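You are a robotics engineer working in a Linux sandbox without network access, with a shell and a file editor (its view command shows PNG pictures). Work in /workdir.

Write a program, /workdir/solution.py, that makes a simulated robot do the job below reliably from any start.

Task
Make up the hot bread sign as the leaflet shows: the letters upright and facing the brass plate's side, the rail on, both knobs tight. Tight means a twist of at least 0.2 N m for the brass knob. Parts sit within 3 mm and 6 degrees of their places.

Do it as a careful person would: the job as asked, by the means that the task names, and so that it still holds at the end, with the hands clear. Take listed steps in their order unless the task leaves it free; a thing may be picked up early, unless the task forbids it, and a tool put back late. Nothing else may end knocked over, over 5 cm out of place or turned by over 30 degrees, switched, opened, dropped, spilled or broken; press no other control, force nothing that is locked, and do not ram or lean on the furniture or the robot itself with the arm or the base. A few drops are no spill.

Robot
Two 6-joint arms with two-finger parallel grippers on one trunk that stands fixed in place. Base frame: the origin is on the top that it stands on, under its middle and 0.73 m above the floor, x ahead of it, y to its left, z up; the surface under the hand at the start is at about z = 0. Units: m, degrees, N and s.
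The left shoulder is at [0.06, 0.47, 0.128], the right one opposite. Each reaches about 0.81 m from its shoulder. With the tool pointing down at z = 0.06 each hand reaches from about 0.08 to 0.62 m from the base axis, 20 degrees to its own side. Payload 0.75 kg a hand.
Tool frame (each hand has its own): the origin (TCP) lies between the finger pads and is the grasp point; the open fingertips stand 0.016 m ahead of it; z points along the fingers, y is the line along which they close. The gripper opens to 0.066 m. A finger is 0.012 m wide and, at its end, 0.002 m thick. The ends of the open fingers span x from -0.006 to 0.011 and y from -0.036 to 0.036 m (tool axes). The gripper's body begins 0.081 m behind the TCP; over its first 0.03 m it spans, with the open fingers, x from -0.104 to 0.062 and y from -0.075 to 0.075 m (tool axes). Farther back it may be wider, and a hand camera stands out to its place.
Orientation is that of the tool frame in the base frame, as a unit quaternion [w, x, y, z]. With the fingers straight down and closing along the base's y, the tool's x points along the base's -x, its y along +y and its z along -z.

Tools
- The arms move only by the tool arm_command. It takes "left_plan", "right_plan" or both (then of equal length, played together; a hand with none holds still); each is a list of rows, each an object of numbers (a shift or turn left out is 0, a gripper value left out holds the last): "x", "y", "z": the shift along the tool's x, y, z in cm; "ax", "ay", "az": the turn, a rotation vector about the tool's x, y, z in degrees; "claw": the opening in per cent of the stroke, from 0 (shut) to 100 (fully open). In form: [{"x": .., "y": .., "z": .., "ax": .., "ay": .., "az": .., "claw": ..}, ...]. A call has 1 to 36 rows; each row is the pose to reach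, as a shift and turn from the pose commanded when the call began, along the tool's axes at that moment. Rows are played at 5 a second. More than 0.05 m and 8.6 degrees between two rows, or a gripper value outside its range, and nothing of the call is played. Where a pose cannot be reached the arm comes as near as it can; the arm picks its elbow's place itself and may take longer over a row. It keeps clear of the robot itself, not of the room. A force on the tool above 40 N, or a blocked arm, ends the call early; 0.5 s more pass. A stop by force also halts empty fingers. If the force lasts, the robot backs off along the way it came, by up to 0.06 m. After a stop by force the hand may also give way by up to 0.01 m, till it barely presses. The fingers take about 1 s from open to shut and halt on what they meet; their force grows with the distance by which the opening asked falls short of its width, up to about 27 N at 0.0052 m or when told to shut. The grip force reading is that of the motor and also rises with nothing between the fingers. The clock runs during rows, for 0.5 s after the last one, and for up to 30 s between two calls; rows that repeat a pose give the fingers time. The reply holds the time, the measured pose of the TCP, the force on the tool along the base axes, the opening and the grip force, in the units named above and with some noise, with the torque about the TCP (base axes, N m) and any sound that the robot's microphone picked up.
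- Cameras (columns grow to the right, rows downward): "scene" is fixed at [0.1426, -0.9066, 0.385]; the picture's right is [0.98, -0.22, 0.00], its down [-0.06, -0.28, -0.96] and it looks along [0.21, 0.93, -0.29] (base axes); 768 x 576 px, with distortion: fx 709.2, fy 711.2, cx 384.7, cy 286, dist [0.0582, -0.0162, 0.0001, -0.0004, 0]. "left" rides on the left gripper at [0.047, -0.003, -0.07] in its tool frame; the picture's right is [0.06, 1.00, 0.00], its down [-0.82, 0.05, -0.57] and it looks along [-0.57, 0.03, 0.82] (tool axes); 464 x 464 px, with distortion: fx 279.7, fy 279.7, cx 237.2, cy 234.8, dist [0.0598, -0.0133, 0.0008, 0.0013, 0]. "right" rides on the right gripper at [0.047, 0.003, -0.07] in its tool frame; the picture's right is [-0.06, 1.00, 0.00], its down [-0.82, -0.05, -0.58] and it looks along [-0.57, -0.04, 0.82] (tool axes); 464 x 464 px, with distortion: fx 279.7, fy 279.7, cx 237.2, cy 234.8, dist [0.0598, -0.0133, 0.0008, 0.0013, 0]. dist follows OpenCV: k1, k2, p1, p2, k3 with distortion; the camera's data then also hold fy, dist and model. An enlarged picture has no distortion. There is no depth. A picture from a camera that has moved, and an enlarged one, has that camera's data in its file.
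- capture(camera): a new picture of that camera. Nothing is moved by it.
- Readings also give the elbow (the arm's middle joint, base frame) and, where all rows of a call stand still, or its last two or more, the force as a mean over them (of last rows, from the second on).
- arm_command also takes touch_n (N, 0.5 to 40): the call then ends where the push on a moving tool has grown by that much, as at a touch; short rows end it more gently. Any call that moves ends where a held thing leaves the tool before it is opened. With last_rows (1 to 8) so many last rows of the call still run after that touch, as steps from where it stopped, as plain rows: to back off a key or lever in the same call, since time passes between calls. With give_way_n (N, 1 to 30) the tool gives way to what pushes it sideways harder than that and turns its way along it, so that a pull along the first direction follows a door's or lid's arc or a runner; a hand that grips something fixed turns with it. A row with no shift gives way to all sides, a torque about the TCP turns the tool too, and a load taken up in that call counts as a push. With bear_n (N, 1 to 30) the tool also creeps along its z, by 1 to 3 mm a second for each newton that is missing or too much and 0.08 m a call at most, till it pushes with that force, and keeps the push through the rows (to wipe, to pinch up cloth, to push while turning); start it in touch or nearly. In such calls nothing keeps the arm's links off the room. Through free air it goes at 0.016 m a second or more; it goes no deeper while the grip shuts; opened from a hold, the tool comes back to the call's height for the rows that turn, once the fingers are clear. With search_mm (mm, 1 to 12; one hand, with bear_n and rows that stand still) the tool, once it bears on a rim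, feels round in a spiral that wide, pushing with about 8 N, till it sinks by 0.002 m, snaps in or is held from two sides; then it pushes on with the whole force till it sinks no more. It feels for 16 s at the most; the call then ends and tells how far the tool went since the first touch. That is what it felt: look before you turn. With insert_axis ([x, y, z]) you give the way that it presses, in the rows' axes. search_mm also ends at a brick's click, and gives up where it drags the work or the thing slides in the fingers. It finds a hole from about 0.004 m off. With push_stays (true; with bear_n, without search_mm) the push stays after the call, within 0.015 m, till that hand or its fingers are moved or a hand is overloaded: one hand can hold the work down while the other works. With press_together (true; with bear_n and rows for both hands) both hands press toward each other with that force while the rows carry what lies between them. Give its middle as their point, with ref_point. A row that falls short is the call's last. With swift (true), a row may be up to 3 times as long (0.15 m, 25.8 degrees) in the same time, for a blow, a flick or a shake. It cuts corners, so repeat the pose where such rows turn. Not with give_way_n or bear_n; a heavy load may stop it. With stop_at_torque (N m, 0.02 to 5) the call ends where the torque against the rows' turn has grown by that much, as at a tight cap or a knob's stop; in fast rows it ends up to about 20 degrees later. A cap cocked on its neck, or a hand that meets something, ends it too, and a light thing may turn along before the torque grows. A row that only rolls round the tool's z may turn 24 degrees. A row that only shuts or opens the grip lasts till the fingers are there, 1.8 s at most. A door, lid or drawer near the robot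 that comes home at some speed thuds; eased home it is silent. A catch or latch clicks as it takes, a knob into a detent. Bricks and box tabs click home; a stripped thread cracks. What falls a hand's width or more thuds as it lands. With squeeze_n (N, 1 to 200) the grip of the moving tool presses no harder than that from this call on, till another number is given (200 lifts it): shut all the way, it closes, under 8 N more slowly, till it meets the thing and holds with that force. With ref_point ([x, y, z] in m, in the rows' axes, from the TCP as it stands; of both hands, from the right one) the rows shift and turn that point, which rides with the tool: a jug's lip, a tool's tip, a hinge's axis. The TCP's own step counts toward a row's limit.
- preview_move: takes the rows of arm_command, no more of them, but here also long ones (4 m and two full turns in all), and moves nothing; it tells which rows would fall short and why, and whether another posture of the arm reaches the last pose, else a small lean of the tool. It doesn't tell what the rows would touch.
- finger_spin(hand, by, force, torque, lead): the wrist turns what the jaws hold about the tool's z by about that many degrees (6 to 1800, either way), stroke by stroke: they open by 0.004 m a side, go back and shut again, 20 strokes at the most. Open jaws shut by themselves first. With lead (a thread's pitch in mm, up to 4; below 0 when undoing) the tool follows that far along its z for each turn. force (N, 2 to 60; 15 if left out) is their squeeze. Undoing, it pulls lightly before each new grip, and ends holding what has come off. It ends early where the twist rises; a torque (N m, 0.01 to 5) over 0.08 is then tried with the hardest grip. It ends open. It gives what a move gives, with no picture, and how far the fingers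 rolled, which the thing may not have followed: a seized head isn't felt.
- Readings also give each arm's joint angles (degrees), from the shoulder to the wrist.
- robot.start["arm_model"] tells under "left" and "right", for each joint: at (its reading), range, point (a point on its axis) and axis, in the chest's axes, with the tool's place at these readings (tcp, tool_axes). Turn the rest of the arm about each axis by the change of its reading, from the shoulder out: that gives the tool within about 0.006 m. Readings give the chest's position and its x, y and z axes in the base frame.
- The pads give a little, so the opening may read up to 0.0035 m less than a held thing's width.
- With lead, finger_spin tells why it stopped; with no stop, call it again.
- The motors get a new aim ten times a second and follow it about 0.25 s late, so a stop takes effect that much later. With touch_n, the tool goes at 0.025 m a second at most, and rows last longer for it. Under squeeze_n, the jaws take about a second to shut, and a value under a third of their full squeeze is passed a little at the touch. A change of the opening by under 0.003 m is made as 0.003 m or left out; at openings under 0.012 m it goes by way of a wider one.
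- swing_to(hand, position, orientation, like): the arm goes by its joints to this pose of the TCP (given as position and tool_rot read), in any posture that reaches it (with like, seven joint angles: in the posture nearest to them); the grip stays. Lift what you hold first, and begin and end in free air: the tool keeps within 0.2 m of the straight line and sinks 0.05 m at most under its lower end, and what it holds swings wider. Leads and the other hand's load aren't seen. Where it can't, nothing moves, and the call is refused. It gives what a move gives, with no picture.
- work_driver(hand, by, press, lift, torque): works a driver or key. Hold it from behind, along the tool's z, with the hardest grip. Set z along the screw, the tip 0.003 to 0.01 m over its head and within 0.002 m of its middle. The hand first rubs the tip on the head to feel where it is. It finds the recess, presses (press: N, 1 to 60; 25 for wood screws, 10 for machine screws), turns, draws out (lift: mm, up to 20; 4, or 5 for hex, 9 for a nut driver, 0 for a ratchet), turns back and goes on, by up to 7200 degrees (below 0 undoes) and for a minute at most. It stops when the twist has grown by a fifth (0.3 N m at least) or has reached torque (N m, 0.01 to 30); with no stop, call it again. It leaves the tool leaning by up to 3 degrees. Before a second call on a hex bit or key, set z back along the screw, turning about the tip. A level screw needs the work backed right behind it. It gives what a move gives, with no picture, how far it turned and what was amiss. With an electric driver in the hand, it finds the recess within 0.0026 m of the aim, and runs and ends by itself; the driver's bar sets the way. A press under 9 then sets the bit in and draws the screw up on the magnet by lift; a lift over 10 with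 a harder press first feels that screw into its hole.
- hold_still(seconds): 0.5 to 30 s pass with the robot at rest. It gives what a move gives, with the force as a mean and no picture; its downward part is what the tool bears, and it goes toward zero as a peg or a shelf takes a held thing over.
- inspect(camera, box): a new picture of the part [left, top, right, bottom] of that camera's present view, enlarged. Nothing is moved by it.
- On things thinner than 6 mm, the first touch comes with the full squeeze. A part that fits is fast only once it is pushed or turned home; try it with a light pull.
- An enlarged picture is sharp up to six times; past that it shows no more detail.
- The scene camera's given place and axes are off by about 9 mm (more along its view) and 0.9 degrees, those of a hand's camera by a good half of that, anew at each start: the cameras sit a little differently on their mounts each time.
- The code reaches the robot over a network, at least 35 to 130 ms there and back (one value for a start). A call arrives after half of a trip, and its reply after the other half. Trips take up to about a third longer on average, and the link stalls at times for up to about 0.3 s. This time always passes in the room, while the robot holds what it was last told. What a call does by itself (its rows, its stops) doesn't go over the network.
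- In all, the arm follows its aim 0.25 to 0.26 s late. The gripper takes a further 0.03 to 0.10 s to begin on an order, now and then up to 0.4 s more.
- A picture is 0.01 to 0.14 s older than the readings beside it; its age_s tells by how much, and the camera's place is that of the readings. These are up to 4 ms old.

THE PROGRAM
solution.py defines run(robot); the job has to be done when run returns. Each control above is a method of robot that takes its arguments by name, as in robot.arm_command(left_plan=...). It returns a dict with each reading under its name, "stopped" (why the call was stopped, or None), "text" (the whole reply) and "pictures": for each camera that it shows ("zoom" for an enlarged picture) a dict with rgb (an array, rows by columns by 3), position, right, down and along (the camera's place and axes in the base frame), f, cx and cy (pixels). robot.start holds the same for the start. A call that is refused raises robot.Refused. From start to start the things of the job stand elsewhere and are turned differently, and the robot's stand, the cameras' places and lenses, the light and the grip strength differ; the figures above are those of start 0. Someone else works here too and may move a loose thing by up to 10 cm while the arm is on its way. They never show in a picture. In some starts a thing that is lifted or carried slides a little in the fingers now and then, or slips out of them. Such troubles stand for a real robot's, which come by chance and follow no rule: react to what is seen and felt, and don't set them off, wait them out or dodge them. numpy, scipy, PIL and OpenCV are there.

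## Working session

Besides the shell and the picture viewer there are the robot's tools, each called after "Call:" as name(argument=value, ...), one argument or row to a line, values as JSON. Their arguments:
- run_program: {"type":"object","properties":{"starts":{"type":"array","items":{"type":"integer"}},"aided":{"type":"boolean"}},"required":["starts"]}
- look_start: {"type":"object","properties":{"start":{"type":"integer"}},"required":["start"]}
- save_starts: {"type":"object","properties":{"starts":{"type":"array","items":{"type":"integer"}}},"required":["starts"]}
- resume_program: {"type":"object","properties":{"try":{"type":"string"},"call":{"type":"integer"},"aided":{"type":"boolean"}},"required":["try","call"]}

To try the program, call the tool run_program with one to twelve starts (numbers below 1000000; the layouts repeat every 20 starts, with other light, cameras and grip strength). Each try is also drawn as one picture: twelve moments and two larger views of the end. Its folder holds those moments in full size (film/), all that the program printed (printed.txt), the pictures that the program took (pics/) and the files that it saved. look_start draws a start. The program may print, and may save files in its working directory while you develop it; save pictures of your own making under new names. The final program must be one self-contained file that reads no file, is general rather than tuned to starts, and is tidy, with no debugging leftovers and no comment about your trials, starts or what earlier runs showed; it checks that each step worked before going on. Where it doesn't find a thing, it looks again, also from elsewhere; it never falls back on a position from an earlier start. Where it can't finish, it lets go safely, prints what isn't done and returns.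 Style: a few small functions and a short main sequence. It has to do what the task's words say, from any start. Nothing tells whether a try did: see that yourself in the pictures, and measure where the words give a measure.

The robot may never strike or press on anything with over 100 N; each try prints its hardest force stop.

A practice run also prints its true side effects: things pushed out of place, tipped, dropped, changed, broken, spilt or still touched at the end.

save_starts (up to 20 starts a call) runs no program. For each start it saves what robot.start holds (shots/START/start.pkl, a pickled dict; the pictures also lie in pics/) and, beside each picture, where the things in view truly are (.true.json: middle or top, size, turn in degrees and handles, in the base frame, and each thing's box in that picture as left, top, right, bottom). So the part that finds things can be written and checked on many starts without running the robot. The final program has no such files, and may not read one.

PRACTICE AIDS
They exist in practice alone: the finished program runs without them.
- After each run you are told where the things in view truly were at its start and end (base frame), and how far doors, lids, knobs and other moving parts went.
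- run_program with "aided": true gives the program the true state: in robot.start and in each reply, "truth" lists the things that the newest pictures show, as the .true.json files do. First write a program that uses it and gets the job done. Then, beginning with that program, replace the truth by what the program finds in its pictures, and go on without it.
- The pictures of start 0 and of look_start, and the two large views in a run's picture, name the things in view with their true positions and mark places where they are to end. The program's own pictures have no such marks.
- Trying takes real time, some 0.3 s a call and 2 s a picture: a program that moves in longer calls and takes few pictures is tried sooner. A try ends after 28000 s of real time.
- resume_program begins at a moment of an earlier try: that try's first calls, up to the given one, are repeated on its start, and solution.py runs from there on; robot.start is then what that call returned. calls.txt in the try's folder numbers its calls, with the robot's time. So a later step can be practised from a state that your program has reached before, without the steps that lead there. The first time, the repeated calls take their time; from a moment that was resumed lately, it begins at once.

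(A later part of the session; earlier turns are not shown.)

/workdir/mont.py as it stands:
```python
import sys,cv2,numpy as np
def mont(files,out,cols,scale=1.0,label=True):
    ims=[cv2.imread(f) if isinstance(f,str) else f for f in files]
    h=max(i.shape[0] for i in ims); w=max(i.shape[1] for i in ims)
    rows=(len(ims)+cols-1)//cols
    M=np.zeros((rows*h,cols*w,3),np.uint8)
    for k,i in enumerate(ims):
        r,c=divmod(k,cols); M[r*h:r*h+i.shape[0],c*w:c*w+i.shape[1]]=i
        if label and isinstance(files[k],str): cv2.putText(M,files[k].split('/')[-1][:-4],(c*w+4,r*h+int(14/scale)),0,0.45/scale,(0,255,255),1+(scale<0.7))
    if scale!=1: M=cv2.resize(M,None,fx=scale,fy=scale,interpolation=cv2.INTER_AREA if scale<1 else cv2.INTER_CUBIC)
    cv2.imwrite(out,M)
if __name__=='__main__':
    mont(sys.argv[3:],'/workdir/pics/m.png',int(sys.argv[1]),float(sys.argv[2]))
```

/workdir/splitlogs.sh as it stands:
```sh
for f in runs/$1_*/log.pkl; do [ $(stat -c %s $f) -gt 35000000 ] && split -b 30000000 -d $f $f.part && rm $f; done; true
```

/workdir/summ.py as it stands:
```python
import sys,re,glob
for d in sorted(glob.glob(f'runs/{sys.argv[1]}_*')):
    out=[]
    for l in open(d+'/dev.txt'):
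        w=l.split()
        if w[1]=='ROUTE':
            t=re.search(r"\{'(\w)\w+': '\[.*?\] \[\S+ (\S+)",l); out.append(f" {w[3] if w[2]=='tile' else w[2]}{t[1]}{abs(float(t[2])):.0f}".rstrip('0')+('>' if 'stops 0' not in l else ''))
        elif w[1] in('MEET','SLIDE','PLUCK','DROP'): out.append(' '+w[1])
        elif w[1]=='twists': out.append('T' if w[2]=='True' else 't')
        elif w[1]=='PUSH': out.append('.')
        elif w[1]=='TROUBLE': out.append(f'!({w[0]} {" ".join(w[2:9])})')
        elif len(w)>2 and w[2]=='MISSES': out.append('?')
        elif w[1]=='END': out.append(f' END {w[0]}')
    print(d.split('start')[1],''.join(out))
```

Call:
run_program(
  starts=[304,152,316,241,228,187,400,401,402,403],
  aided=true,
)

```text
start 304: the program ran to its end; ended at 1148 s after 899 calls; force stops 0; side effects: none; picture: runs/049_start304/film.png
truly, at the start (base frame, m): sign base middle [0.232, -0.029, 0.048], turned 73.0 degrees; letter e tile middle [0.285, 0.371, 0.035], turned -71.0 degrees; letter q tile middle [0.3, 0.328, 0.035], turned -71.0 degrees; letter t tile middle [0.342, 0.391, 0.055], turned -71.0 degrees; letter n tile middle [0.357, 0.348, 0.055], turned -71.0 degrees; letter u tile middle [0.248, -0.339, 0.035], turned -58.0 degrees; letter p tile middle [0.273, -0.378, 0.035], turned -58.0 degrees; letter o tile middle [0.299, -0.307, 0.055], turned -58.0 degrees; letter e tile middle [0.324, -0.346, 0.055], turned -58.0 degrees; accented letter a tile middle [0.348, -0.385, 0.055], turned -58.0 degrees; sign rail middle [0.421, 0.022, 0.026], turned -89.0 degrees; brass knob middle [0.498, -0.085, 0.013], turned -80.0 degrees; brass knob middle [0.54, -0.297, 0.013], turned -136.0 degrees; letter r tile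 middle [0.298, -0.417, 0.035], turned -58.0 degrees; letter block middle [0.299, -0.362, 0.018], turned -58.0 degrees; letter f tile middle [0.372, 0.304, 0.055], turned -71.0 degrees
truly, at the end (base frame, m): sign base middle [0.231, -0.029, 0.048], turned 73.0 degrees; letter e tile middle [0.245, 0.016, 0.045], turned 73.0 degrees; letter q tile middle [0.224, -0.053, 0.045], turned 73.0 degrees; letter t tile middle [0.266, 0.085, 0.045], turned 73.0 degrees; letter n tile middle [0.256, 0.05, 0.045], turned 73.0 degrees; letter u tile middle [0.235, -0.018, 0.045], turned 73.0 degrees; letter p tile middle [0.187, -0.178, 0.045], turned 73.0 degrees; letter o tile middle [0.207, -0.108, 0.045], turned 73.0 degrees; letter e tile middle [0.276, 0.119, 0.045], turned 73.0 degrees; accented letter a tile middle [0.197, -0.143, 0.045], turned 74.0 degrees; sign rail middle [0.231, -0.029, 0.078], turned -107.0 degrees; brass knob middle [0.287, 0.155, 0.098], turned -166.0 degrees; brass knob middle [0.175, -0.213, 0.098], turned -71.0 degrees; letter r tile middle [0.298, -0.417, 0.035], turned -58.0 degrees; letter block middle [0.299, -0.362, 0.018], turned -58.0 degrees; letter f tile middle [0.372, 0.305, 0.055], turned -70.0 degrees

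start 152: the program ran to its end; ended at 1371 s after 1105 calls; force stops 0; side effects: none; picture: runs/049_start152/film.png
truly, at the start (base frame, m): sign base middle [0.276, -0.008, 0.048], turned -89.0 degrees; letter e tile middle [0.204, 0.417, 0.035], turned -74.0 degrees; letter q tile middle [0.217, 0.373, 0.035], turned -74.0 degrees; letter t tile middle [0.262, 0.434, 0.055], turned -74.0 degrees; letter n tile middle [0.274, 0.39, 0.055], turned -74.0 degrees; letter u tile middle [0.21, -0.319, 0.035], turned -88.0 degrees; letter p tile middle [0.212, -0.365, 0.035], turned -88.0 degrees; letter o tile middle [0.27, -0.317, 0.055], turned -88.0 degrees; letter e tile middle [0.272, -0.362, 0.055], turned -88.0 degrees; accented letter a tile middle [0.274, -0.408, 0.055], turned -88.0 degrees; sign rail middle [0.172, -0.028, 0.008], turned 89.0 degrees; brass knob middle [0.357, 0.268, 0.013], turned -25.0 degrees; brass knob middle [0.495, -0.268, 0.013], turned -13.0 degrees; rail rest middle [0.38, 0.02, 0.009], turned -90.0 degrees; leaflet middle [0.532, 0.034, 0.133], turned -91.0 degrees; letter block middle [0.243, -0.364, 0.018], turned -88.0 degrees
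truly, at the end (base frame, m): sign base middle [0.274, -0.006, 0.048], turned -89.0 degrees; letter e tile middle [0.276, -0.161, 0.045], turned -89.0 degrees; letter q tile middle [0.273, 0.019, 0.045], turned -89.0 degrees; letter t tile middle [0.275, -0.125, 0.045], turned -89.0 degrees; letter n tile middle [0.275, -0.089, 0.045], turned -89.0 degrees; letter u tile middle [0.274, -0.017, 0.045], turned -89.0 degrees; letter p tile middle [0.272, 0.149, 0.045], turned -89.0 degrees; letter o tile middle [0.273, 0.077, 0.045], turned -89.0 degrees; letter e tile middle [0.274, -0.053, 0.045], turned -89.0 degrees; accented letter a tile middle [0.272, 0.113, 0.045], turned -89.0 degrees; sign rail middle [0.274, -0.006, 0.077], turned 91.0 degrees; brass knob middle [0.272, 0.186, 0.098], turned -131.0 degrees; brass knob middle [0.277, -0.198, 0.098], turned 96.0 degrees; letter r tile middle [0.213, -0.411, 0.035], turned -88.0 degrees; letter f tile middle [0.288, 0.345, 0.055], turned -74.0 degrees; letter block middle [0.248, 0.382, 0.018], turned -74.0 degrees
Setback: the base is no longer where it was

start 316: the program ran to its end; ended at 1235 s after 949 calls; force stops 0; side effects: none; picture: runs/049_start316/film.png
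truly, at the start (base frame, m): sign base middle [0.215, 0.05, 0.048], turned 72.0 degrees; letter e tile middle [0.377, 0.428, 0.035], turned -77.0 degrees; letter q tile middle [0.387, 0.383, 0.035], turned -77.0 degrees; letter t tile middle [0.435, 0.442, 0.055], turned -77.0 degrees; letter n tile middle [0.446, 0.397, 0.055], turned -77.0 degrees; letter u tile middle [0.257, -0.235, 0.035], turned -104.0 degrees; letter p tile middle [0.246, -0.279, 0.035], turned -104.0 degrees; letter o tile middle [0.315, -0.249, 0.055], turned -104.0 degrees; letter e tile middle [0.304, -0.294, 0.055], turned -104.0 degrees; accented letter a tile middle [0.293, -0.338, 0.055], turned -104.0 degrees; sign rail middle [0.419, 0.039, 0.026], turned -93.0 degrees; brass knob middle [0.185, 0.37, 0.013], turned 18.0 degrees; brass knob middle [0.574, -0.258, 0.013], turned -48.0 degrees; letter block middle [0.275, -0.287, 0.018], turned -104.0 degrees; rail rest middle [0.419, 0.039, 0.009], turned -93.0 degrees; letter r tile middle [0.235, -0.324, 0.035], turned -104.0 degrees
truly, at the end (base frame, m): sign base middle [0.213, 0.051, 0.048], turned 73.0 degrees; letter e tile middle [0.228, 0.096, 0.045], turned 73.0 degrees; letter q tile middle [0.206, 0.027, 0.045], turned 72.0 degrees; letter t tile middle [0.249, 0.164, 0.045], turned 73.0 degrees; letter n tile middle [0.238, 0.13, 0.045], turned 73.0 degrees; letter u tile middle [0.217, 0.061, 0.045], turned 73.0 degrees; letter p tile middle [0.168, -0.097, 0.045], turned 73.0 degrees; letter o tile middle [0.189, -0.029, 0.045], turned 73.0 degrees; letter e tile middle [0.26, 0.199, 0.045], turned 73.0 degrees; accented letter a tile middle [0.178, -0.063, 0.045], turned 73.0 degrees; sign rail middle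 [0.214, 0.052, 0.077], turned -107.0 degrees; brass knob middle [0.27, 0.234, 0.098], turned -20.0 degrees; brass knob middle [0.156, -0.132, 0.098], turned -174.0 degrees; letter r tile middle [0.235, -0.324, 0.035], turned -104.0 degrees; letter a tile middle [0.398, 0.338, 0.035], turned -77.0 degrees; letter block middle [0.417, 0.39, 0.018], turned -77.0 degrees
Setback: the knob is no longer where it was

start 241: the program ran to its end; ended at 1312 s after 1026 calls; force stops 0; side effects: none; picture: runs/049_start241/film.png
truly, at the start (base frame, m): sign base middle [0.266, 0.045, 0.048], turned -74.0 degrees; letter e tile middle [0.357, 0.423, 0.035], turned -90.0 degrees; letter q tile middle [0.357, 0.377, 0.035], turned -90.0 degrees; letter t tile middle [0.417, 0.423, 0.055], turned -90.0 degrees; letter n tile middle [0.417, 0.377, 0.055], turned -90.0 degrees; letter u tile middle [0.18, -0.256, 0.035], turned -81.0 degrees; letter p tile middle [0.187, -0.302, 0.035], turned -81.0 degrees; letter o tile middle [0.239, -0.247, 0.055], turned -81.0 degrees; letter e tile middle [0.246, -0.293, 0.055], turned -81.0 degrees; accented letter a tile middle [0.253, -0.338, 0.055], turned -81.0 degrees; sign rail middle [0.436, 0.031, 0.026], turned -99.0 degrees; brass knob middle [0.181, 0.416, 0.013], turned 164.0 degrees; brass knob middle [0.512, -0.254, 0.013], turned -27.0 degrees; rail rest middle [0.436, 0.031, 0.009], turned -99.0 degrees; letter f tile middle [0.417, 0.331, 0.055], turned -90.0 degrees; letter block middle [0.217, -0.297, 0.018], turned -81.0 degrees
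truly, at the end (base frame, m): sign base middle [0.265, 0.045, 0.048], turned -74.0 degrees; letter e tile middle [0.308, -0.103, 0.045], turned -74.0 degrees; letter q tile middle [0.258, 0.069, 0.045], turned -73.0 degrees; letter t tile middle [0.298, -0.07, 0.045], turned -74.0 degrees; letter n tile middle [0.288, -0.035, 0.045], turned -74.0 degrees; letter u tile middle [0.268, 0.034, 0.045], turned -74.0 degrees; letter p tile middle [0.221, 0.193, 0.045], turned -74.0 degrees; letter o tile middle [0.241, 0.125, 0.045], turned -74.0 degrees; letter e tile middle [0.278, 0.0, 0.045], turned -74.0 degrees; accented letter a tile middle [0.231, 0.159, 0.045], turned -74.0 degrees; sign rail middle [0.265, 0.045, 0.078], turned -74.0 degrees; brass knob middle [0.211, 0.229, 0.098], turned 78.0 degrees; brass knob middle [0.319, -0.139, 0.098], turned -16.0 degrees; letter a tile middle [0.359, 0.331, 0.035], turned -91.0 degrees; letter f tile middle [0.419, 0.331, 0.055], turned -91.0 degrees; letter block middle [0.39, 0.377, 0.018], turned -91.0 degrees

start 228: the program ran to its end; ended at 1289 s after 984 calls; force stops 0; side effects: none; picture: runs/049_start228/film.png
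truly, at the start (base frame, m): sign base middle [0.237, 0.119, 0.048], turned -89.0 degrees; letter e tile middle [0.262, 0.52, 0.035], turned -58.0 degrees; letter q tile middle [0.286, 0.481, 0.035], turned -58.0 degrees; letter t tile middle [0.312, 0.552, 0.055], turned -58.0 degrees; letter n tile middle [0.337, 0.513, 0.055], turned -58.0 degrees; letter u tile middle [0.202, -0.217, 0.035], turned -70.0 degrees; letter p tile middle [0.218, -0.26, 0.035], turned -70.0 degrees; letter o tile middle [0.259, -0.197, 0.055], turned -70.0 degrees; letter e tile middle [0.274, -0.24, 0.055], turned -70.0 degrees; accented letter a tile middle [0.29, -0.283, 0.055], turned -70.0 degrees; sign rail middle [0.388, 0.097, 0.026], turned -78.0 degrees; brass knob middle [0.47, 0.432, 0.013], turned 132.0 degrees; brass knob middle [0.475, -0.168, 0.013], turned -105.0 degrees; rail rest middle [0.376, 0.112, 0.009], turned -97.0 degrees; letter block middle [0.247, -0.25, 0.018], turned -70.0 degrees; letter r tile middle [0.234, -0.304, 0.035], turned -70.0 degrees
truly, at the end (base frame, m): sign base middle [0.235, 0.119, 0.048], turned -89.0 degrees; letter e tile middle [0.238, -0.036, 0.045], turned -89.0 degrees; letter q tile middle [0.234, 0.144, 0.045], turned -89.0 degrees; letter t tile middle [0.237, 0.0, 0.045], turned -89.0 degrees; letter n tile middle [0.236, 0.036, 0.045], turned -89.0 degrees; letter u tile middle [0.235, 0.108, 0.045], turned -89.0 degrees; letter p tile middle [0.232, 0.274, 0.045], turned -89.0 degrees; letter o tile middle [0.233, 0.201, 0.045], turned -89.0 degrees; letter e tile middle [0.236, 0.072, 0.045], turned -89.0 degrees; accented letter a tile middle [0.233, 0.238, 0.045], turned -89.0 degrees; sign rail middle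 [0.236, 0.119, 0.078], turned -89.0 degrees; brass knob middle [0.232, 0.311, 0.098], turned 56.0 degrees; brass knob middle [0.239, -0.073, 0.098], turned 127.0 degrees; letter f tile middle [0.361, 0.474, 0.055], turned -58.0 degrees; letter a tile middle [0.311, 0.442, 0.035], turned -58.0 degrees; letter block middle [0.312, 0.497, 0.018], turned -58.0 degrees
Setback: the rail is no longer where it was

start 187: the program ran to its end; ended at 1237 s after 976 calls; force stops 0; side effects: none; picture: runs/049_start187/film.png
truly, at the start (base frame, m): sign base middle [0.191, 0.095, 0.048], turned -85.0 degrees; letter e tile middle [0.223, 0.487, 0.035], turned -94.0 degrees; letter q tile middle [0.22, 0.441, 0.035], turned -94.0 degrees; letter t tile middle [0.283, 0.483, 0.055], turned -94.0 degrees; letter n tile middle [0.28, 0.437, 0.055], turned -94.0 degrees; letter u tile middle [0.199, -0.216, 0.035], turned -67.0 degrees; letter p tile middle [0.217, -0.258, 0.035], turned -67.0 degrees; letter o tile middle [0.254, -0.193, 0.055], turned -67.0 degrees; letter e tile middle [0.272, -0.235, 0.055], turned -67.0 degrees; accented letter a tile middle [0.29, -0.277, 0.055], turned -67.0 degrees; sign rail middle [0.311, 0.1, 0.026], turned -85.0 degrees; brass knob middle [0.516, 0.431, 0.013], turned 16.0 degrees; brass knob middle [0.454, -0.234, 0.013], turned 153.0 degrees; rail rest middle [0.311, 0.1, 0.009], turned -85.0 degrees; letter block middle [0.245, -0.246, 0.018], turned -67.0 degrees; leaflet middle [0.571, 0.117, 0.133], turned -78.0 degrees
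truly, at the end (base frame, m): sign base middle [0.189, 0.095, 0.048], turned -85.0 degrees; letter e tile middle [0.202, -0.059, 0.045], turned -85.0 degrees; letter q tile middle [0.187, 0.12, 0.045], turned -85.0 degrees; letter t tile middle [0.199, -0.024, 0.045], turned -85.0 degrees; letter n tile middle [0.196, 0.012, 0.045], turned -85.0 degrees; letter u tile middle [0.189, 0.084, 0.045], turned -85.0 degrees; letter p tile middle [0.175, 0.25, 0.045], turned -85.0 degrees; letter o tile middle [0.182, 0.178, 0.045], turned -85.0 degrees; letter e tile middle [0.193, 0.049, 0.045], turned -86.0 degrees; accented letter a tile middle [0.179, 0.214, 0.045], turned -86.0 degrees; sign rail middle [0.19, 0.095, 0.077], turned -85.0 degrees; brass knob middle [0.173, 0.287, 0.098], turned -55.0 degrees; brass knob middle [0.206, -0.096, 0.098], turned 119.0 degrees; letter f tile middle [0.277, 0.391, 0.055], turned -94.0 degrees; letter a tile middle [0.217, 0.395, 0.035], turned -94.0 degrees; letter block middle [0.251, 0.439, 0.018], turned -94.0 degrees

start 400: the program ran to its end; ended at 1203 s after 963 calls; force stops 0; side effects: none; picture: runs/049_start400/film.png
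truly, at the start (base frame, m): sign base middle [0.291, 0.0, 0.048], turned -84.0 degrees; letter e tile middle [0.231, 0.373, 0.035], turned -67.0 degrees; letter q tile middle [0.249, 0.33, 0.035], turned -67.0 degrees; letter t tile middle [0.286, 0.396, 0.055], turned -67.0 degrees; letter n tile middle [0.304, 0.354, 0.055], turned -67.0 degrees; letter u tile middle [0.227, -0.301, 0.035], turned -85.0 degrees; letter p tile middle [0.231, -0.347, 0.035], turned -85.0 degrees; letter o tile middle [0.287, -0.296, 0.055], turned -85.0 degrees; letter e tile middle [0.29, -0.342, 0.055], turned -85.0 degrees; accented letter a tile middle [0.294, -0.388, 0.055], turned -85.0 degrees; sign rail middle [0.438, -0.003, 0.026], turned -89.0 degrees; brass knob middle [0.512, 0.215, 0.013], turned -165.0 degrees; brass knob middle [0.52, -0.387, 0.013], turned -123.0 degrees; letter r tile middle [0.234, -0.393, 0.035], turned -85.0 degrees; letter block middle [0.261, -0.345, 0.018], turned -85.0 degrees; letter f tile middle [0.322, 0.312, 0.055], turned -67.0 degrees
truly, at the end (base frame, m): sign base middle [0.289, 0.0, 0.048], turned -84.0 degrees; letter e tile middle [0.304, -0.154, 0.045], turned -84.0 degrees; letter q tile middle [0.286, 0.025, 0.045], turned -84.0 degrees; letter t tile middle [0.3, -0.118, 0.045], turned -84.0 degrees; letter n tile middle [0.297, -0.082, 0.045], turned -84.0 degrees; letter u tile middle [0.289, -0.011, 0.045], turned -84.0 degrees; letter p tile middle [0.273, 0.155, 0.045], turned -84.0 degrees; letter o tile middle [0.28, 0.083, 0.045], turned -84.0 degrees; letter e tile middle [0.293, -0.047, 0.045], turned -84.0 degrees; accented letter a tile middle [0.276, 0.118, 0.045], turned -84.0 degrees; sign rail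 middle [0.289, 0.001, 0.077], turned -84.0 degrees; brass knob middle [0.269, 0.191, 0.098], turned 153.0 degrees; brass knob middle [0.308, -0.191, 0.098], turned -163.0 degrees; letter r tile middle [0.235, -0.393, 0.035], turned -85.0 degrees; letter f tile middle [0.323, 0.311, 0.055], turned -67.0 degrees; letter block middle [0.278, 0.343, 0.018], turned -67.0 degrees

start 401: the program ran to its end; ended at 1227 s after 975 calls; force stops 0; side effects: none; picture: runs/049_start401/film.png
truly, at the start (base frame, m): sign base middle [0.266, 0.044, 0.048], turned -74.0 degrees; letter e tile middle [0.357, 0.423, 0.035], turned -90.0 degrees; letter q tile middle [0.357, 0.377, 0.035], turned -90.0 degrees; letter t tile middle [0.417, 0.423, 0.055], turned -90.0 degrees; letter n tile middle [0.417, 0.377, 0.055], turned -90.0 degrees; letter u tile middle [0.18, -0.256, 0.035], turned -81.0 degrees; letter p tile middle [0.187, -0.302, 0.035], turned -81.0 degrees; letter o tile middle [0.239, -0.247, 0.055], turned -81.0 degrees; letter e tile middle [0.246, -0.293, 0.055], turned -81.0 degrees; accented letter a tile middle [0.253, -0.338, 0.055], turned -81.0 degrees; sign rail middle [0.436, 0.031, 0.026], turned -99.0 degrees; brass knob middle [0.182, 0.416, 0.013], turned 164.0 degrees; brass knob middle [0.512, -0.254, 0.013], turned -27.0 degrees; rail rest middle [0.436, 0.031, 0.009], turned -99.0 degrees; letter block middle [0.217, -0.297, 0.018], turned -81.0 degrees; letter r tile middle [0.194, -0.347, 0.035], turned -81.0 degrees
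truly, at the end (base frame, m): sign base middle [0.264, 0.044, 0.048], turned -74.0 degrees; letter e tile middle [0.307, -0.105, 0.045], turned -74.0 degrees; letter q tile middle [0.257, 0.068, 0.045], turned -74.0 degrees; letter t tile middle [0.297, -0.071, 0.045], turned -74.0 degrees; letter n tile middle [0.287, -0.036, 0.045], turned -73.0 degrees; letter u tile middle [0.267, 0.034, 0.045], turned -74.0 degrees; letter p tile middle [0.221, 0.193, 0.045], turned -74.0 degrees; letter o tile middle [0.241, 0.123, 0.045], turned -74.0 degrees; letter e tile middle [0.277, -0.001, 0.045], turned -74.0 degrees; accented letter a tile middle [0.231, 0.158, 0.045], turned -73.0 degrees; sign rail middle [0.264, 0.044, 0.077], turned -74.0 degrees; brass knob middle [0.211, 0.229, 0.098], turned 81.0 degrees; brass knob middle [0.318, -0.14, 0.098], turned 149.0 degrees; letter r tile middle [0.194, -0.347, 0.035], turned -81.0 degrees; letter a tile middle [0.357, 0.331, 0.035], turned -90.0 degrees; letter f tile middle [0.417, 0.331, 0.055], turned -90.0 degrees

start 402: the program ran to its end; ended at 1431 s after 1006 calls; force stops 0; side effects: none; picture: runs/049_start402/film.png
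truly, at the start (base frame, m): sign base middle [0.25, 0.021, 0.048], turned 73.0 degrees; letter e tile middle [0.307, 0.442, 0.035], turned -79.0 degrees; letter q tile middle [0.316, 0.397, 0.035], turned -79.0 degrees; letter t tile middle [0.366, 0.453, 0.055], turned -79.0 degrees; letter n tile middle [0.375, 0.408, 0.055], turned -79.0 degrees; letter u tile middle [0.376, -0.314, 0.035], turned -53.0 degrees; letter p tile middle [0.403, -0.351, 0.035], turned -53.0 degrees; letter o tile middle [0.424, -0.279, 0.055], turned -53.0 degrees; letter e tile middle [0.451, -0.316, 0.055], turned -53.0 degrees; accented letter a tile middle [0.479, -0.353, 0.055], turned -53.0 degrees; sign rail middle [0.417, 0.07, 0.026], turned -88.0 degrees; brass knob middle [0.497, 0.157, 0.013], turned 89.0 degrees; brass knob middle [0.185, -0.422, 0.013], turned 96.0 degrees; letter block middle [0.428, -0.333, 0.018], turned -53.0 degrees; letter r tile middle [0.431, -0.388, 0.035], turned -53.0 degrees; letter block middle [0.346, 0.402, 0.018], turned -79.0 degrees
truly, at the end (base frame, m): sign base middle [0.249, 0.022, 0.048], turned 74.0 degrees; letter e tile middle [0.263, 0.066, 0.045], turned 74.0 degrees; letter q tile middle [0.243, -0.003, 0.045], turned 74.0 degrees; letter t tile middle [0.284, 0.135, 0.045], turned 73.0 degrees; letter n tile middle [0.273, 0.101, 0.045], turned 74.0 degrees; letter u tile middle [0.253, 0.032, 0.045], turned 74.0 degrees; letter p tile middle [0.206, -0.127, 0.045], turned 74.0 degrees; letter o tile middle [0.226, -0.058, 0.045], turned 74.0 degrees; letter e tile middle [0.293, 0.17, 0.045], turned 74.0 degrees; accented letter a tile middle [0.216, -0.092, 0.045], turned 74.0 degrees; sign rail middle [0.25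, 0.021, 0.077], turned -106.0 degrees; brass knob middle [0.304, 0.206, 0.098], turned 135.0 degrees; brass knob middle [0.195, -0.163, 0.098], turned -16.0 degrees; letter f tile middle [0.383, 0.363, 0.055], turned -79.0 degrees; letter a tile middle [0.324, 0.351, 0.035], turned -79.0 degrees; letter block middle [0.346, 0.402, 0.018], turned -79.0 degrees
Setback: the arm fell short: stopped in row 3 (right hand): the held thing left the tool; the commanded pose is now the measured one

start 403: the program ran to its end; ended at 1255 s after 959 calls; force stops 0; side effects: none; picture: runs/049_start403/film.png
truly, at the start (base frame, m): sign base middle [0.232, 0.102, 0.048], turned -92.0 degrees; letter e tile middle [0.238, 0.479, 0.035], turned -93.0 degrees; letter q tile middle [0.235, 0.433, 0.035], turned -93.0 degrees; letter t tile middle [0.298, 0.476, 0.055], turned -93.0 degrees; letter n tile middle [0.295, 0.43, 0.055], turned -93.0 degrees; letter u tile middle [0.188, -0.16, 0.035], turned -99.0 degrees; letter p tile middle [0.181, -0.206, 0.035], turned -99.0 degrees; letter o tile middle [0.247, -0.17, 0.055], turned -99.0 degrees; letter e tile middle [0.24, -0.216, 0.055], turned -99.0 degrees; accented letter a tile middle [0.232, -0.261, 0.055], turned -99.0 degrees; sign rail middle [0.379, 0.06, 0.026], turned -80.0 degrees; brass knob middle [0.402, 0.536, 0.013], turned -167.0 degrees; brass knob middle [0.381, -0.205, 0.013], turned 154.0 degrees; rail rest middle [0.379, 0.06, 0.009], turned -80.0 degrees; letter block middle [0.211, -0.211, 0.018], turned -99.0 degrees; letter r tile middle [0.173, -0.251, 0.035], turned -99.0 degrees
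truly, at the end (base frame, m): sign base middle [0.23, 0.102, 0.048], turned -92.0 degrees; letter e tile middle [0.224, -0.053, 0.045], turned -92.0 degrees; letter q tile middle [0.23, 0.127, 0.045], turned -92.0 degrees; letter t tile middle [0.225, -0.017, 0.045], turned -92.0 degrees; letter n tile middle [0.226, 0.019, 0.045], turned -92.0 degrees; letter u tile middle [0.229, 0.091, 0.045], turned -92.0 degrees; letter p tile middle [0.235, 0.257, 0.045], turned -92.0 degrees; letter o tile middle [0.233, 0.184, 0.045], turned -92.0 degrees; letter e tile middle [0.228, 0.054, 0.045], turned -92.0 degrees; accented letter a tile middle [0.234, 0.22, 0.045], turned -92.0 degrees; sign rail middle [0.231, 0.102, 0.078], turned -92.0 degrees; brass knob middle [0.237, 0.293, 0.098], turned 115.0 degrees; brass knob middle [0.223, -0.09, 0.098], turned -93.0 degrees; letter f tile middle [0.293, 0.384, 0.055], turned -93.0 degrees; letter a tile middle [0.233, 0.388, 0.035], turned -93.0 degrees; letter block middle [0.266, 0.432, 0.018], turned -93.0 degrees
```

```bash
cd /workdir && export OMP_NUM_THREADS=1 OPENBLAS_NUM_THREADS=1 && bash splitlogs.sh 049; python3 summ.py 049 2>&1 | cut -c1-220 | head -80; grep -H -e TROUBLE -e MISSES -e END -e 'out of reach' runs/049_*/dev.txt | cut -c1-200 | head -70
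```

```text
152  Pr>?. Pl.. Ãr>??. Ãl.. Or22??.. Ql?.. Ur??... Er.. Nl22.. Tl>??????. Tr.. El12>??????. Er.. raill.. knobr..tttttttTT knobl?!(861 the base is no longer where it)?. knobl..tttttttTT END 1105
187  Pr>?. Pl.. Ãr>??. Ãl12.... Or>???. Ol12.. Ql>. Ql.. Ur22??.. Er12?.. Nl?.. Tl12?... El12??.. raill.. knobr..tttttttT knobl..tttttttTT END 976
228  Pr>?. Pl.. Ãr>??. Ãl.. Or>??. Ol.. Ql?.. Ur22??.. Er22.. Nl.. Tl12?.. El12?.. raill..?!(539 the rail is no longer where it) knobr?..tttttttTT knobl..tttttttTTtT END 984
241  Pr>?. Pl.. Ãr>??. Ãl.. Or>???. Ol.. Ql?... Ur12??.. Er12.. Nl12.. Tl22?.. El>???. Er.. raill.. knobr..tttttttT knobl2>. knobl..tttttttTT END 1026
304  Pr?.. Ãr????.. Or??.. Ql12?.. Ur?.. El????.. Nl.. Tl????.. Er>??. El.. raill.. knobr?..tttttttTtT knobr25>. knobl..tttttttTT END 899
316  Pr?.. Ãr????.. Or??.. Ql?.. Ur12?.. El????.. Nl.. Tl????.. Er>. El.. raill... knobr2>. knobr..tttttttT knobl?!(709 the knob is no longer where it) knobl..tttttttT END 949
400  Pr>?. Pl.. Ãr>??. Ãl.. Or22??.. Ql?.. Ur??.. Er.. Nl22.. Tl>??. Tr.. El>??. Er.. raill.. knobr..tttttttTT knobl..tttttttTT END 963
401  Pr>?. Pl.. Ãr>??. Ãl.. Or>??. Ol.. Ql?.. Ur12??.. Er12?.. Nl12.. Tl22?.. El>???. Er.. raill.. knobr..tttttttTT knobl2>?. knobl..tttttttT END 975
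402  Pr?.. Ãr????.. Or??.. Ql?.. Ur12?.. El????.. Nl.. Tl????.. Er>?. El.. raill.. knobr2>. knobr!(510 the arm fell short: stopped in row)?? MEET. knobr..tttttttT knobl..ttttttttTtT END 1006
403  Pr>?. Pl.. Ãr>??. Ãl.. Or>??. Ol.. Ql?.. Ur22??... Er12??.. Nl?.. Tl12?.. El12??.. raill.. knobr..tttttttTT knobl..tttttttTT END 959
runs/049_start152/dev.txt:156 r MISSES tile 0.00/0 -> [-46. 30. 26.] [0. 0. 0.]
runs/049_start152/dev.txt:222 r MISSES tile 0.00/0 -> [-46. -30. 6.] [0. 0. 0.]
runs/049_start152/dev.txt:224 r MISSES tile 0.00/0 -> [-46. -30. 6.] [0. 0. 0.]
runs/049_start152/dev.txt:288 r MISSES tile 0.00/0 -> [46. -30. 6.] [0. 0. 0.]
runs/049_start152/dev.txt:290 r MISSES tile 0.00/0 -> [46. -30. 6.] [0. 0. 0.]
runs/049_start152/dev.txt:322 l MISSES tile 0.00/0 -> [46.4 30.2 26. ] [0.3 -0.5 -0.3]
runs/049_start152/dev.txt:352 r MISSES tile 0.00/0 -> [46. -30. 6.] [0. 0. 0.]
runs/049_start152/dev.txt:354 r MISSES tile 0.00/0 -> [46. -30. 6.] [0. 0. 0.]
runs/049_start152/dev.txt:471 l MISSES tile 0.47/68 0.33/66 -> [-46. -30. 6.] [0. 0. 0.]
runs/049_start152/dev.txt:471 l MISSES tile 0.00/0 -> [46.9 -29.7 5.9] [0.2 -0.4 -1.6]
runs/049_start152/dev.txt:473 l MISSES tile 0.47/69 0.49/69 -> [-46. -30. 6.] [0. 0. 0.]
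runs/049_start152/dev.txt:473 l MISSES tile 0.00/0 -> [46.9 -29.7 5.9] [0.2 -0.4 -1.6]
runs/049_start152/dev.txt:483 l MISSES base 0.00/0 -> [278.9 -6.4 0.1] [-0. -0. -89.1]
runs/049_start152/dev.txt:485 l MISSES base 0.00/0 -> [278.9 -6.4 0.1] [-0. -0. -89.1]
runs/049_start152/dev.txt:540 l MISSES tile 0.00/0 -> [46.9 -29.7 5.9] [0.2 -0.4 -1.6]
runs/049_start152/dev.txt:540 l MISSES tile 0.00/0 -> [46.4 30.3 26.1] [0.5 -1. 0.3]
runs/049_start152/dev.txt:542 l MISSES tile 0.00/0 -> [46.9 -29.7 5.9] [0.2 -0.4 -1.6]
runs/049_start152/dev.txt:542 l MISSES tile 0.00/0 -> [46.4 30.3 26.1] [0.5 -1. 0.3]
runs/049_start152/dev.txt:552 l MISSES base 0.00/0 -> [278.7 -6.5 0. ] [-0. -0. -89.2]
runs/049_start152/dev.txt:554 l MISSES base 0.00/0 -> [278.7 -6.5 0. ] [-0. -0. -89.2]
runs/049_start152/dev.txt:861 l MISSES base 0.49/111 0.53/109 -> [278. -6.3 0.1] [0. -0. -89.4]
runs/049_start152/dev.txt:861 TROUBLE the base is no longer where it was
runs/049_start152/dev.txt:872 l MISSES base 0.31/130 0.34/130 -> [277.7 -6.2 0. ] [0. -0. -89.3]
runs/049_start152/dev.txt:1105 END real 1887 cpu 94
runs/049_start187/dev.txt:93 r MISSES tile 0.00/0 -> [-46. 30. 26.] [0. 0. 0.]
runs/049_start187/dev.txt:148 r MISSES tile 0.00/0 -> [-46. -30. 6.] [0. 0. 0.]
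runs/049_start187/dev.txt:150 r MISSES tile 0.00/0 -> [-46. -30. 6.] [0. 0. 0.]
runs/049_start187/dev.txt:228 r MISSES tile 0.00/0 -> [46. -30. 6.] [0. 0. 0.]
runs/049_start187/dev.txt:230 r MISSES tile 0.48/45 0.61/47 -> [-46. -30. 6.] [0. 0. 0.]
runs/049_start187/dev.txt:230 r MISSES tile 0.00/0 -> [46. -30. 6.] [0. 0. 0.]
runs/049_start187/dev.txt:358 r MISSES tile 0.00/0 -> [46. -30. 6.] [0. 0. 0.]
runs/049_start187/dev.txt:360 r MISSES tile 0.00/0 -> [46. -30. 6.] [0. 0. 0.]
runs/049_start187/dev.txt:392 r MISSES tile 0.47/33 0.44/33 -> [46. -30. 6.] [0. 0. 0.]
runs/049_start187/dev.txt:430 l MISSES tile 0.00/0 -> [46. -30. 6.] [0. 0. 0.]
runs/049_start187/dev.txt:462 l MISSES tile 0.00/0 -> [46. -30. 6.] [0. 0. 0.]
runs/049_start187/dev.txt:504 l MISSES tile 0.00/0 -> [45.9 30.1 26. ] [0.8 -0.3 -0. ]
runs/049_start187/dev.txt:506 l MISSES tile 0.00/0 -> [45.9 30.2 26. ] [0.8 -0.3 -0. ]
runs/049_start187/dev.txt:976 END real 1656 cpu 93
runs/049_start228/dev.txt:141 r MISSES tile 0.00/0 -> [-46. 30. 26.] [0. 0. 0.]
runs/049_start228/dev.txt:204 r MISSES tile 0.00/0 -> [-46. -30. 6.] [0. 0. 0.]
runs/049_start228/dev.txt:206 r MISSES tile 0.00/0 -> [-46. -30. 6.] [0. 0. 0.]
runs/049_start228/dev.txt:262 r MISSES tile 0.00/0 -> [46. -30. 6.] [0. 0. 0.]
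runs/049_start228/dev.txt:264 r MISSES tile 0.00/0 -> [46. -30. 6.] [0. 0. 0.]
runs/049_start228/dev.txt:322 l MISSES tile 0.00/0 -> [46. 30. 26.] [0. 0. 0.]
runs/049_start228/dev.txt:349 r MISSES tile 0.00/0 -> [46. -30. 6.] [0. 0. 0.]
runs/049_start228/dev.txt:351 r MISSES tile 0.00/0 -> [46. -30. 6.] [0. 0. 0.]
runs/049_start228/dev.txt:452 l MISSES tile 0.00/0 -> [46. -30. 6.] [0. 0. 0.]
runs/049_start228/dev.txt:483 l MISSES tile 0.00/0 -> [46. 30. 26.] [0. 0. 0.]
runs/049_start228/dev.txt:539 l MISSES rail 0.47/198 0.64/196 -> [0. -0. 70.] [0. 0. 180.]
runs/049_start228/dev.txt:539 TROUBLE the rail is no longer where it was
runs/049_start228/dev.txt:567 r MISSES base 0.48/49 0.48/49 -> [235.4 121.4 0.2] [-0. -0. -88.9]
runs/049_start228/dev.txt:984 END real 1761 cpu 106
runs/049_start241/dev.txt:109 r MISSES tile 0.00/0 -> [-46. 30. 26.] [0. 0. 0.]
runs/049_start241/dev.txt:164 r MISSES tile 0.00/0 -> [-46. -30. 6.] [0. 0. 0.]
runs/049_start241/dev.txt:166 r MISSES tile 0.00/0 -> [-46. -30. 6.] [0. 0. 0.]
runs/049_start241/dev.txt:223 r MISSES tile 0.00/0 -> [46. -30. 6.] [0. 0. 0.]
runs/049_start241/dev.txt:225 r MISSES tile 0.38/42 0.47/38 -> [-46. -30. 6.] [0. 0. 0.]
runs/049_start241/dev.txt:225 r MISSES tile 0.00/0 -> [46. -30. 6.] [0. 0. 0.]
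runs/049_start241/dev.txt:285 l MISSES tile 0.00/0 -> [46. 30. 26.] [0. 0. 0.]
runs/049_start241/dev.txt:326 r MISSES tile 0.00/0 -> [46. -30. 6.] [0. 0. 0.]
runs/049_start241/dev.txt:328 r MISSES tile 0.00/0 -> [46. -30. 6.] [0. 0. 0.]
runs/049_start241/dev.txt:434 l MISSES tile 0.00/0 -> [46. -30. 6.] [0. 0. 0.]
runs/049_start241/dev.txt:464 l MISSES tile 0.00/0 -> [45.8 30.3 25.9] [0.4 -0.3 0.2]
runs/049_start241/dev.txt:466 l MISSES tile 0.00/0 -> [45.8 30.3 25.9] [0.4 -0.3 0.2]
runs/049_start241/dev.txt:480 l MISSES base 0.48/53 0.58/45 -> [263.1 45.6 -0.1] [-0. 0. -72.8]
runs/049_start241/dev.txt:1026 END real 1720 cpu 82
runs/049_start304/dev.txt:111 r MISSES tile 0.00/0 -> [46. 30. 26.] [0. 0. 0.]
runs/049_start304/dev.txt:140 r MISSES tile 0.00/0 -> [-46. -30. 6.] [0. 0. 0.]
runs/049_start304/dev.txt:140 r MISSES tile 0.00/0 -> [-46. 30. 26.] [0. 0. 0.]
runs/049_start304/dev.txt:142 r MISSES tile 0.00/0 -> [-46. -30. 6.] [0. 0. 0.]
```

```bash
cd /workdir && grep -E '^(84[0-9]|85[0-9]|86[0-9]|87[0-9]|88[0-9]|89[0-9]|90[0-9]) ' runs/049_start152/dev.txt | cut -c1-190; echo; grep -E '^(52[0-9]|53[0-9]|54[0-9]|55[0-9]|56[0-9]) ' runs/049_start228/dev.txt | cut -c1-190; python3 mont.py 2 0.8 runs/049_start152/f861.jpg runs/049_start152/f872.jpg runs/049_start228/f539.jpg runs/049_start228/f567.jpg
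```

```text
841 twists True [34, 17, 36] 0.0242
844 r sees knob 0.82/76 0.83/76 d[0.3 0.3 -0.4] [0. -0. -0.] -> [192. -0. 85.3] [0. 0.1 -120.1]
844 ROUTE knob from [357.7 268.8 0. ] [0. -0. 0.7] stops 0 to [275.8 185.7 91. ] [-0. -0. -29.4] {'left': '[3. 0. 18.] [180. 0. 180.]'} 0.2
850 l sees knob 1.00/62 d[-0.3 1.7 -0.5] [0.1 -0. 1.1] -> [357.5 269.4 -0. ] [0. -0. 1.8]
852 l sees knob 0.85/76 0.83/76 d[0.1 0.2 -1. ] [0. 0. 0.6] -> [357.6 269.4 -0. ] [0. -0. 2.3]
853 settle 1 [array([-0.3 , 0.58, 0.06])]
856 l sees knob 0.98/45 d[0.5 -0. 0. ] [-0.2 0.3 -0. ] -> [2.1 -0. 18. ] [179.8 -0.3 -180. ]
861 l MISSES base 0.49/111 0.53/109 -> [278. -6.3 0.1] [0. -0. -89.4]
861 TROUBLE the base is no longer where it was
866 l sees base 0.70/355 0.70/356 d[0.4 0.9 -0.2] [0.4 -0.1 0.1] -> [277.7 -6.2 0. ] [0. -0. -89.3]
866 SIDE base 90 True ['0.71/356']
871 settle 0 [array([2.63, -0.46, -1.57])]
872 l MISSES base 0.31/130 0.34/130 -> [277.7 -6.2 0. ] [0. -0. -89.3]
872 l sees knob 0.92/45 d[-0. -0. 0.2] [0. -0.2 0. ] -> [2.2 -0. 17.9] [179.8 -0.2 -180. ]
873 settle 1 [array([-0.22, 0.38, -1.34])]
874 l sees base 0.54/79 0.57/84 d[1.1 0.9 1. ] [0. -0. -0.1] -> [278. -6.5 0. ] [0. -0. -89.3]
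874 l sees knob 1.00/45 d[-0. 0. 0.] [0. -0. -0.] -> [2.2 -0. 17.8] [179.8 -0.1 -180. ]
875 settle 1 [array([0.42, -1.2 , 0.45])]
876 PUSH [(array([0.22, 0.07, 1.35]), [1.1, -5.5, 10.1])]
876 let go at [-8.1 -127.7 -0.7] [-0.1 0. 89.4] [(0.0248, [1.1, -5.5, 10.1])]
879 l sees knob 0.80/74 0.82/74 d[-0. 0.5 -0.7] [0. -0.1 -0. ] -> [149.8 0.4 -0. ] [-0. -0. -0.]
879 ROUTE knob from [149.8 0.4 -0. ] [-0. -0. -0.] stops 0 to [275.8 185.5 91. ] [0. -0. -89.3] {'left': '[2.6 -1.5 18. ] [180. 0. 150.]'} 0.2
883 l sees knob 0.90/62 d[0.6 -0.2 -0.4] [-0. -0.1 -0. ] -> [149.9 0.4 -0.1] [-0. -0. -0.]
885 l sees knob 0.74/76 0.74/76 d[0.4 -0.3 0.1] [0. 0. 0.] -> [150. 0.3 -0.1] [0. -0. -0.]
889 settle 4 [array([0.08, -0.61, -0.18])]
892 l sees knob 0.96/45 d[0.3 -0. 0.3] [0.2 -0.2 -0. ] -> [3.1 0.1 17.5] [-179.8 0.2 150. ]
897 l sees base 0.78/66 0.78/66 d[0.2 0. -0.2] [-0. -0. 0.] -> [278.2 -6.6 0.1] [0. -0. -89.3]
898 l sees base 0.85/66 d[-0. -0. 0.1] [-0. -0. 0.] -> [278.2 -6.6 0.1] [0. -0. -89.3]
898 l sees knob 0.88/45 d[-0.2 0.1 -0.1] [0.3 0.4 0. ] -> [3.3 0.1 17.6] [-179.5 -0.2 150. ]
899 settle 1 [array([-0.31, -0.49, -1.14])]
900 l sees base 0.78/56 0.85/58 d[-0. -0.1 0. ] [0. 0. -0.] -> [278.1 -6.6 0.1] [0. -0. -89.3]
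900 l sees knob 1.00/45 d[-0.4 0.2 0.2] [0.4 0.7 0. ] -> [3.7 0. 17.4] [-179.1 -0.9 150. ]
905 settle 5 [array([0.99, -0.35, -0.4 ])]
906 PUSH [(array([0.14, 0.02, 0.71]), [0.9, -4.8, 11.8])]
907 PUSH [(array([0.19, 0.16, 2.7 ]), [2.9, -3.7, 18.2])]
908 l sees knob 1.00/45 d[-0.8 0.5 0.5] [1.1 1.5 0.1] -> [4.6 0.1 16.9] [-178. -2.4 149.9]
908 let go at [-192.9 0.7 92.2] [1.2 1.3 0.1] [(0.0248, [2.9, -3.7, 18.2])]

523 l sees rail 0.96/129 d[-0.1 0.1 1.4] [0. 0.3 -0.1] -> [-176.3 -0.1 17. ] [-180. -0.3 0.1]
524 r sees rail 0.88/113 d[0.3 0.5 1.9] [-0.2 -0.4 0.1] -> [-194.3 0.5 13.1] [179.8 0.4 179.9]
526 l sees base 0.98/160 d[-0.5 -0.3 0. ] [0. -0. -0.] -> [235.6 121.1 0.2] [-0. -0. -88.9]
527 r sees base 0.89/120 d[-0. 0.1 0.4] [0. 0. -0.1] -> [235.5 121.1 0.2] [-0. -0. -88.9]
528 l sees base 0.97/164 d[0.1 0.3 -0.1] [0. 0. 0.] -> [235.8 121. 0.2] [-0. -0. -88.9]
529 r sees base 0.88/121 d[-0.1 -0.1 0. ] [0. -0. -0.] -> [235.7 121. 0.2] [-0. -0. -88.9]
530 settle 1 [array([0.11, -0.1 , 0.36]), array([0.63, 0.51, 0.07])]
531 l sees base 0.93/157 d[-0.1 0.1 -0. ] [-0. 0. 0.] -> [235.7 121. 0.2] [-0. -0. -88.9]
532 r sees base 0.87/105 d[0. -0.4 -0.1] [-0. -0. 0.] -> [235.6 121. 0.2] [-0. -0. -88.9]
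534 settle 2 [array([-0.43, 0.39, 0.13]), array([-0.07, 0.37, 1.13])]
535 PUSH [(array([-0.16, 0.48, -0.48]), [0.1, -1.0, 6.2]), (array([0.16, -0.16, -0.64]), [0.3, 1.5, 6.4])]
536 PUSH [(array([-0.49, 0.44, 2.06]), [1.7, 0.2, 19.3]), (array([-0.07, 0.5 , 1.51]), [2.7, 4.3, 14.1])]
536 let go at [0.5 -0.8 70.5] [0.1 0.1 179.9] [(0.0258, [1.7, 0.2, 19.3]), (0.0255, [2.7, 4.3, 14.1])]
539 l MISSES rail 0.47/198 0.64/196 -> [0. -0. 70.] [0. 0. 180.]
539 TROUBLE the rail is no longer where it was
547 l sees base 0.68/350 0.68/350 d[-0.3 0.3 0.1] [0.1 0. 0. ] -> [235.6 121.2 0.2] [-0. -0. -88.9]
547 SIDE rail 90 True ['0.97/145']
550 l sees base 0.70/421 0.71/421 d[0. 0.5 -0.7] [0.3 0. 0. ] -> [235.4 121.1 0.2] [-0. -0. -88.9]
550 SIDE base 90 True ['0.71/415']
550 ROUTE knob from [475.6 -163.9 -0. ] [0. -0. -2.8] stops 0 to [239.2 -70.9 91.2] [-0. -0. -118.9] {'right': '[0. 3. 18.] [-180. 0. -90.]'} 0.2
555 r sees knob 1.00/62 d[0.5 -0.9 -0.4] [-0. -0. -1.] -> [475.9 -164.3 -0.1] [0. -0. -3.8]
557 r sees knob 0.78/74 0.80/74 d[-0.4 -0.2 -1. ] [0. -0. -2.5] -> [475.8 -164.3 -0.1] [0. -0. -6.3]
558 settle 1 [array([-0.39, 0.63, -0.05])]
561 r sees knob 0.97/46 d[-0.2 0.7 0.4] [0.1 0. -0. ] -> [2.9 0.2 17.6] [-179.9 -0. -90. ]
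566 r sees base 0.48/49 0.61/69 d[-0.2 -0. -0.2] [-0. -0.1 0. ] -> [235.4 121.4 0.2] [-0. -0. -88.9]
567 r MISSES base 0.48/49 0.48/49 -> [235.4 121.4 0.2] [-0. -0. -88.9]
567 r sees knob 0.91/46 d[0.1 -0.2 0.3] [-0.2 -0.1 0. ] -> [3.1 0.2 17.3] [179.9 0.1 -90. ]
569 settle 2 [array([0.02, 0.69, -0.24])]
```

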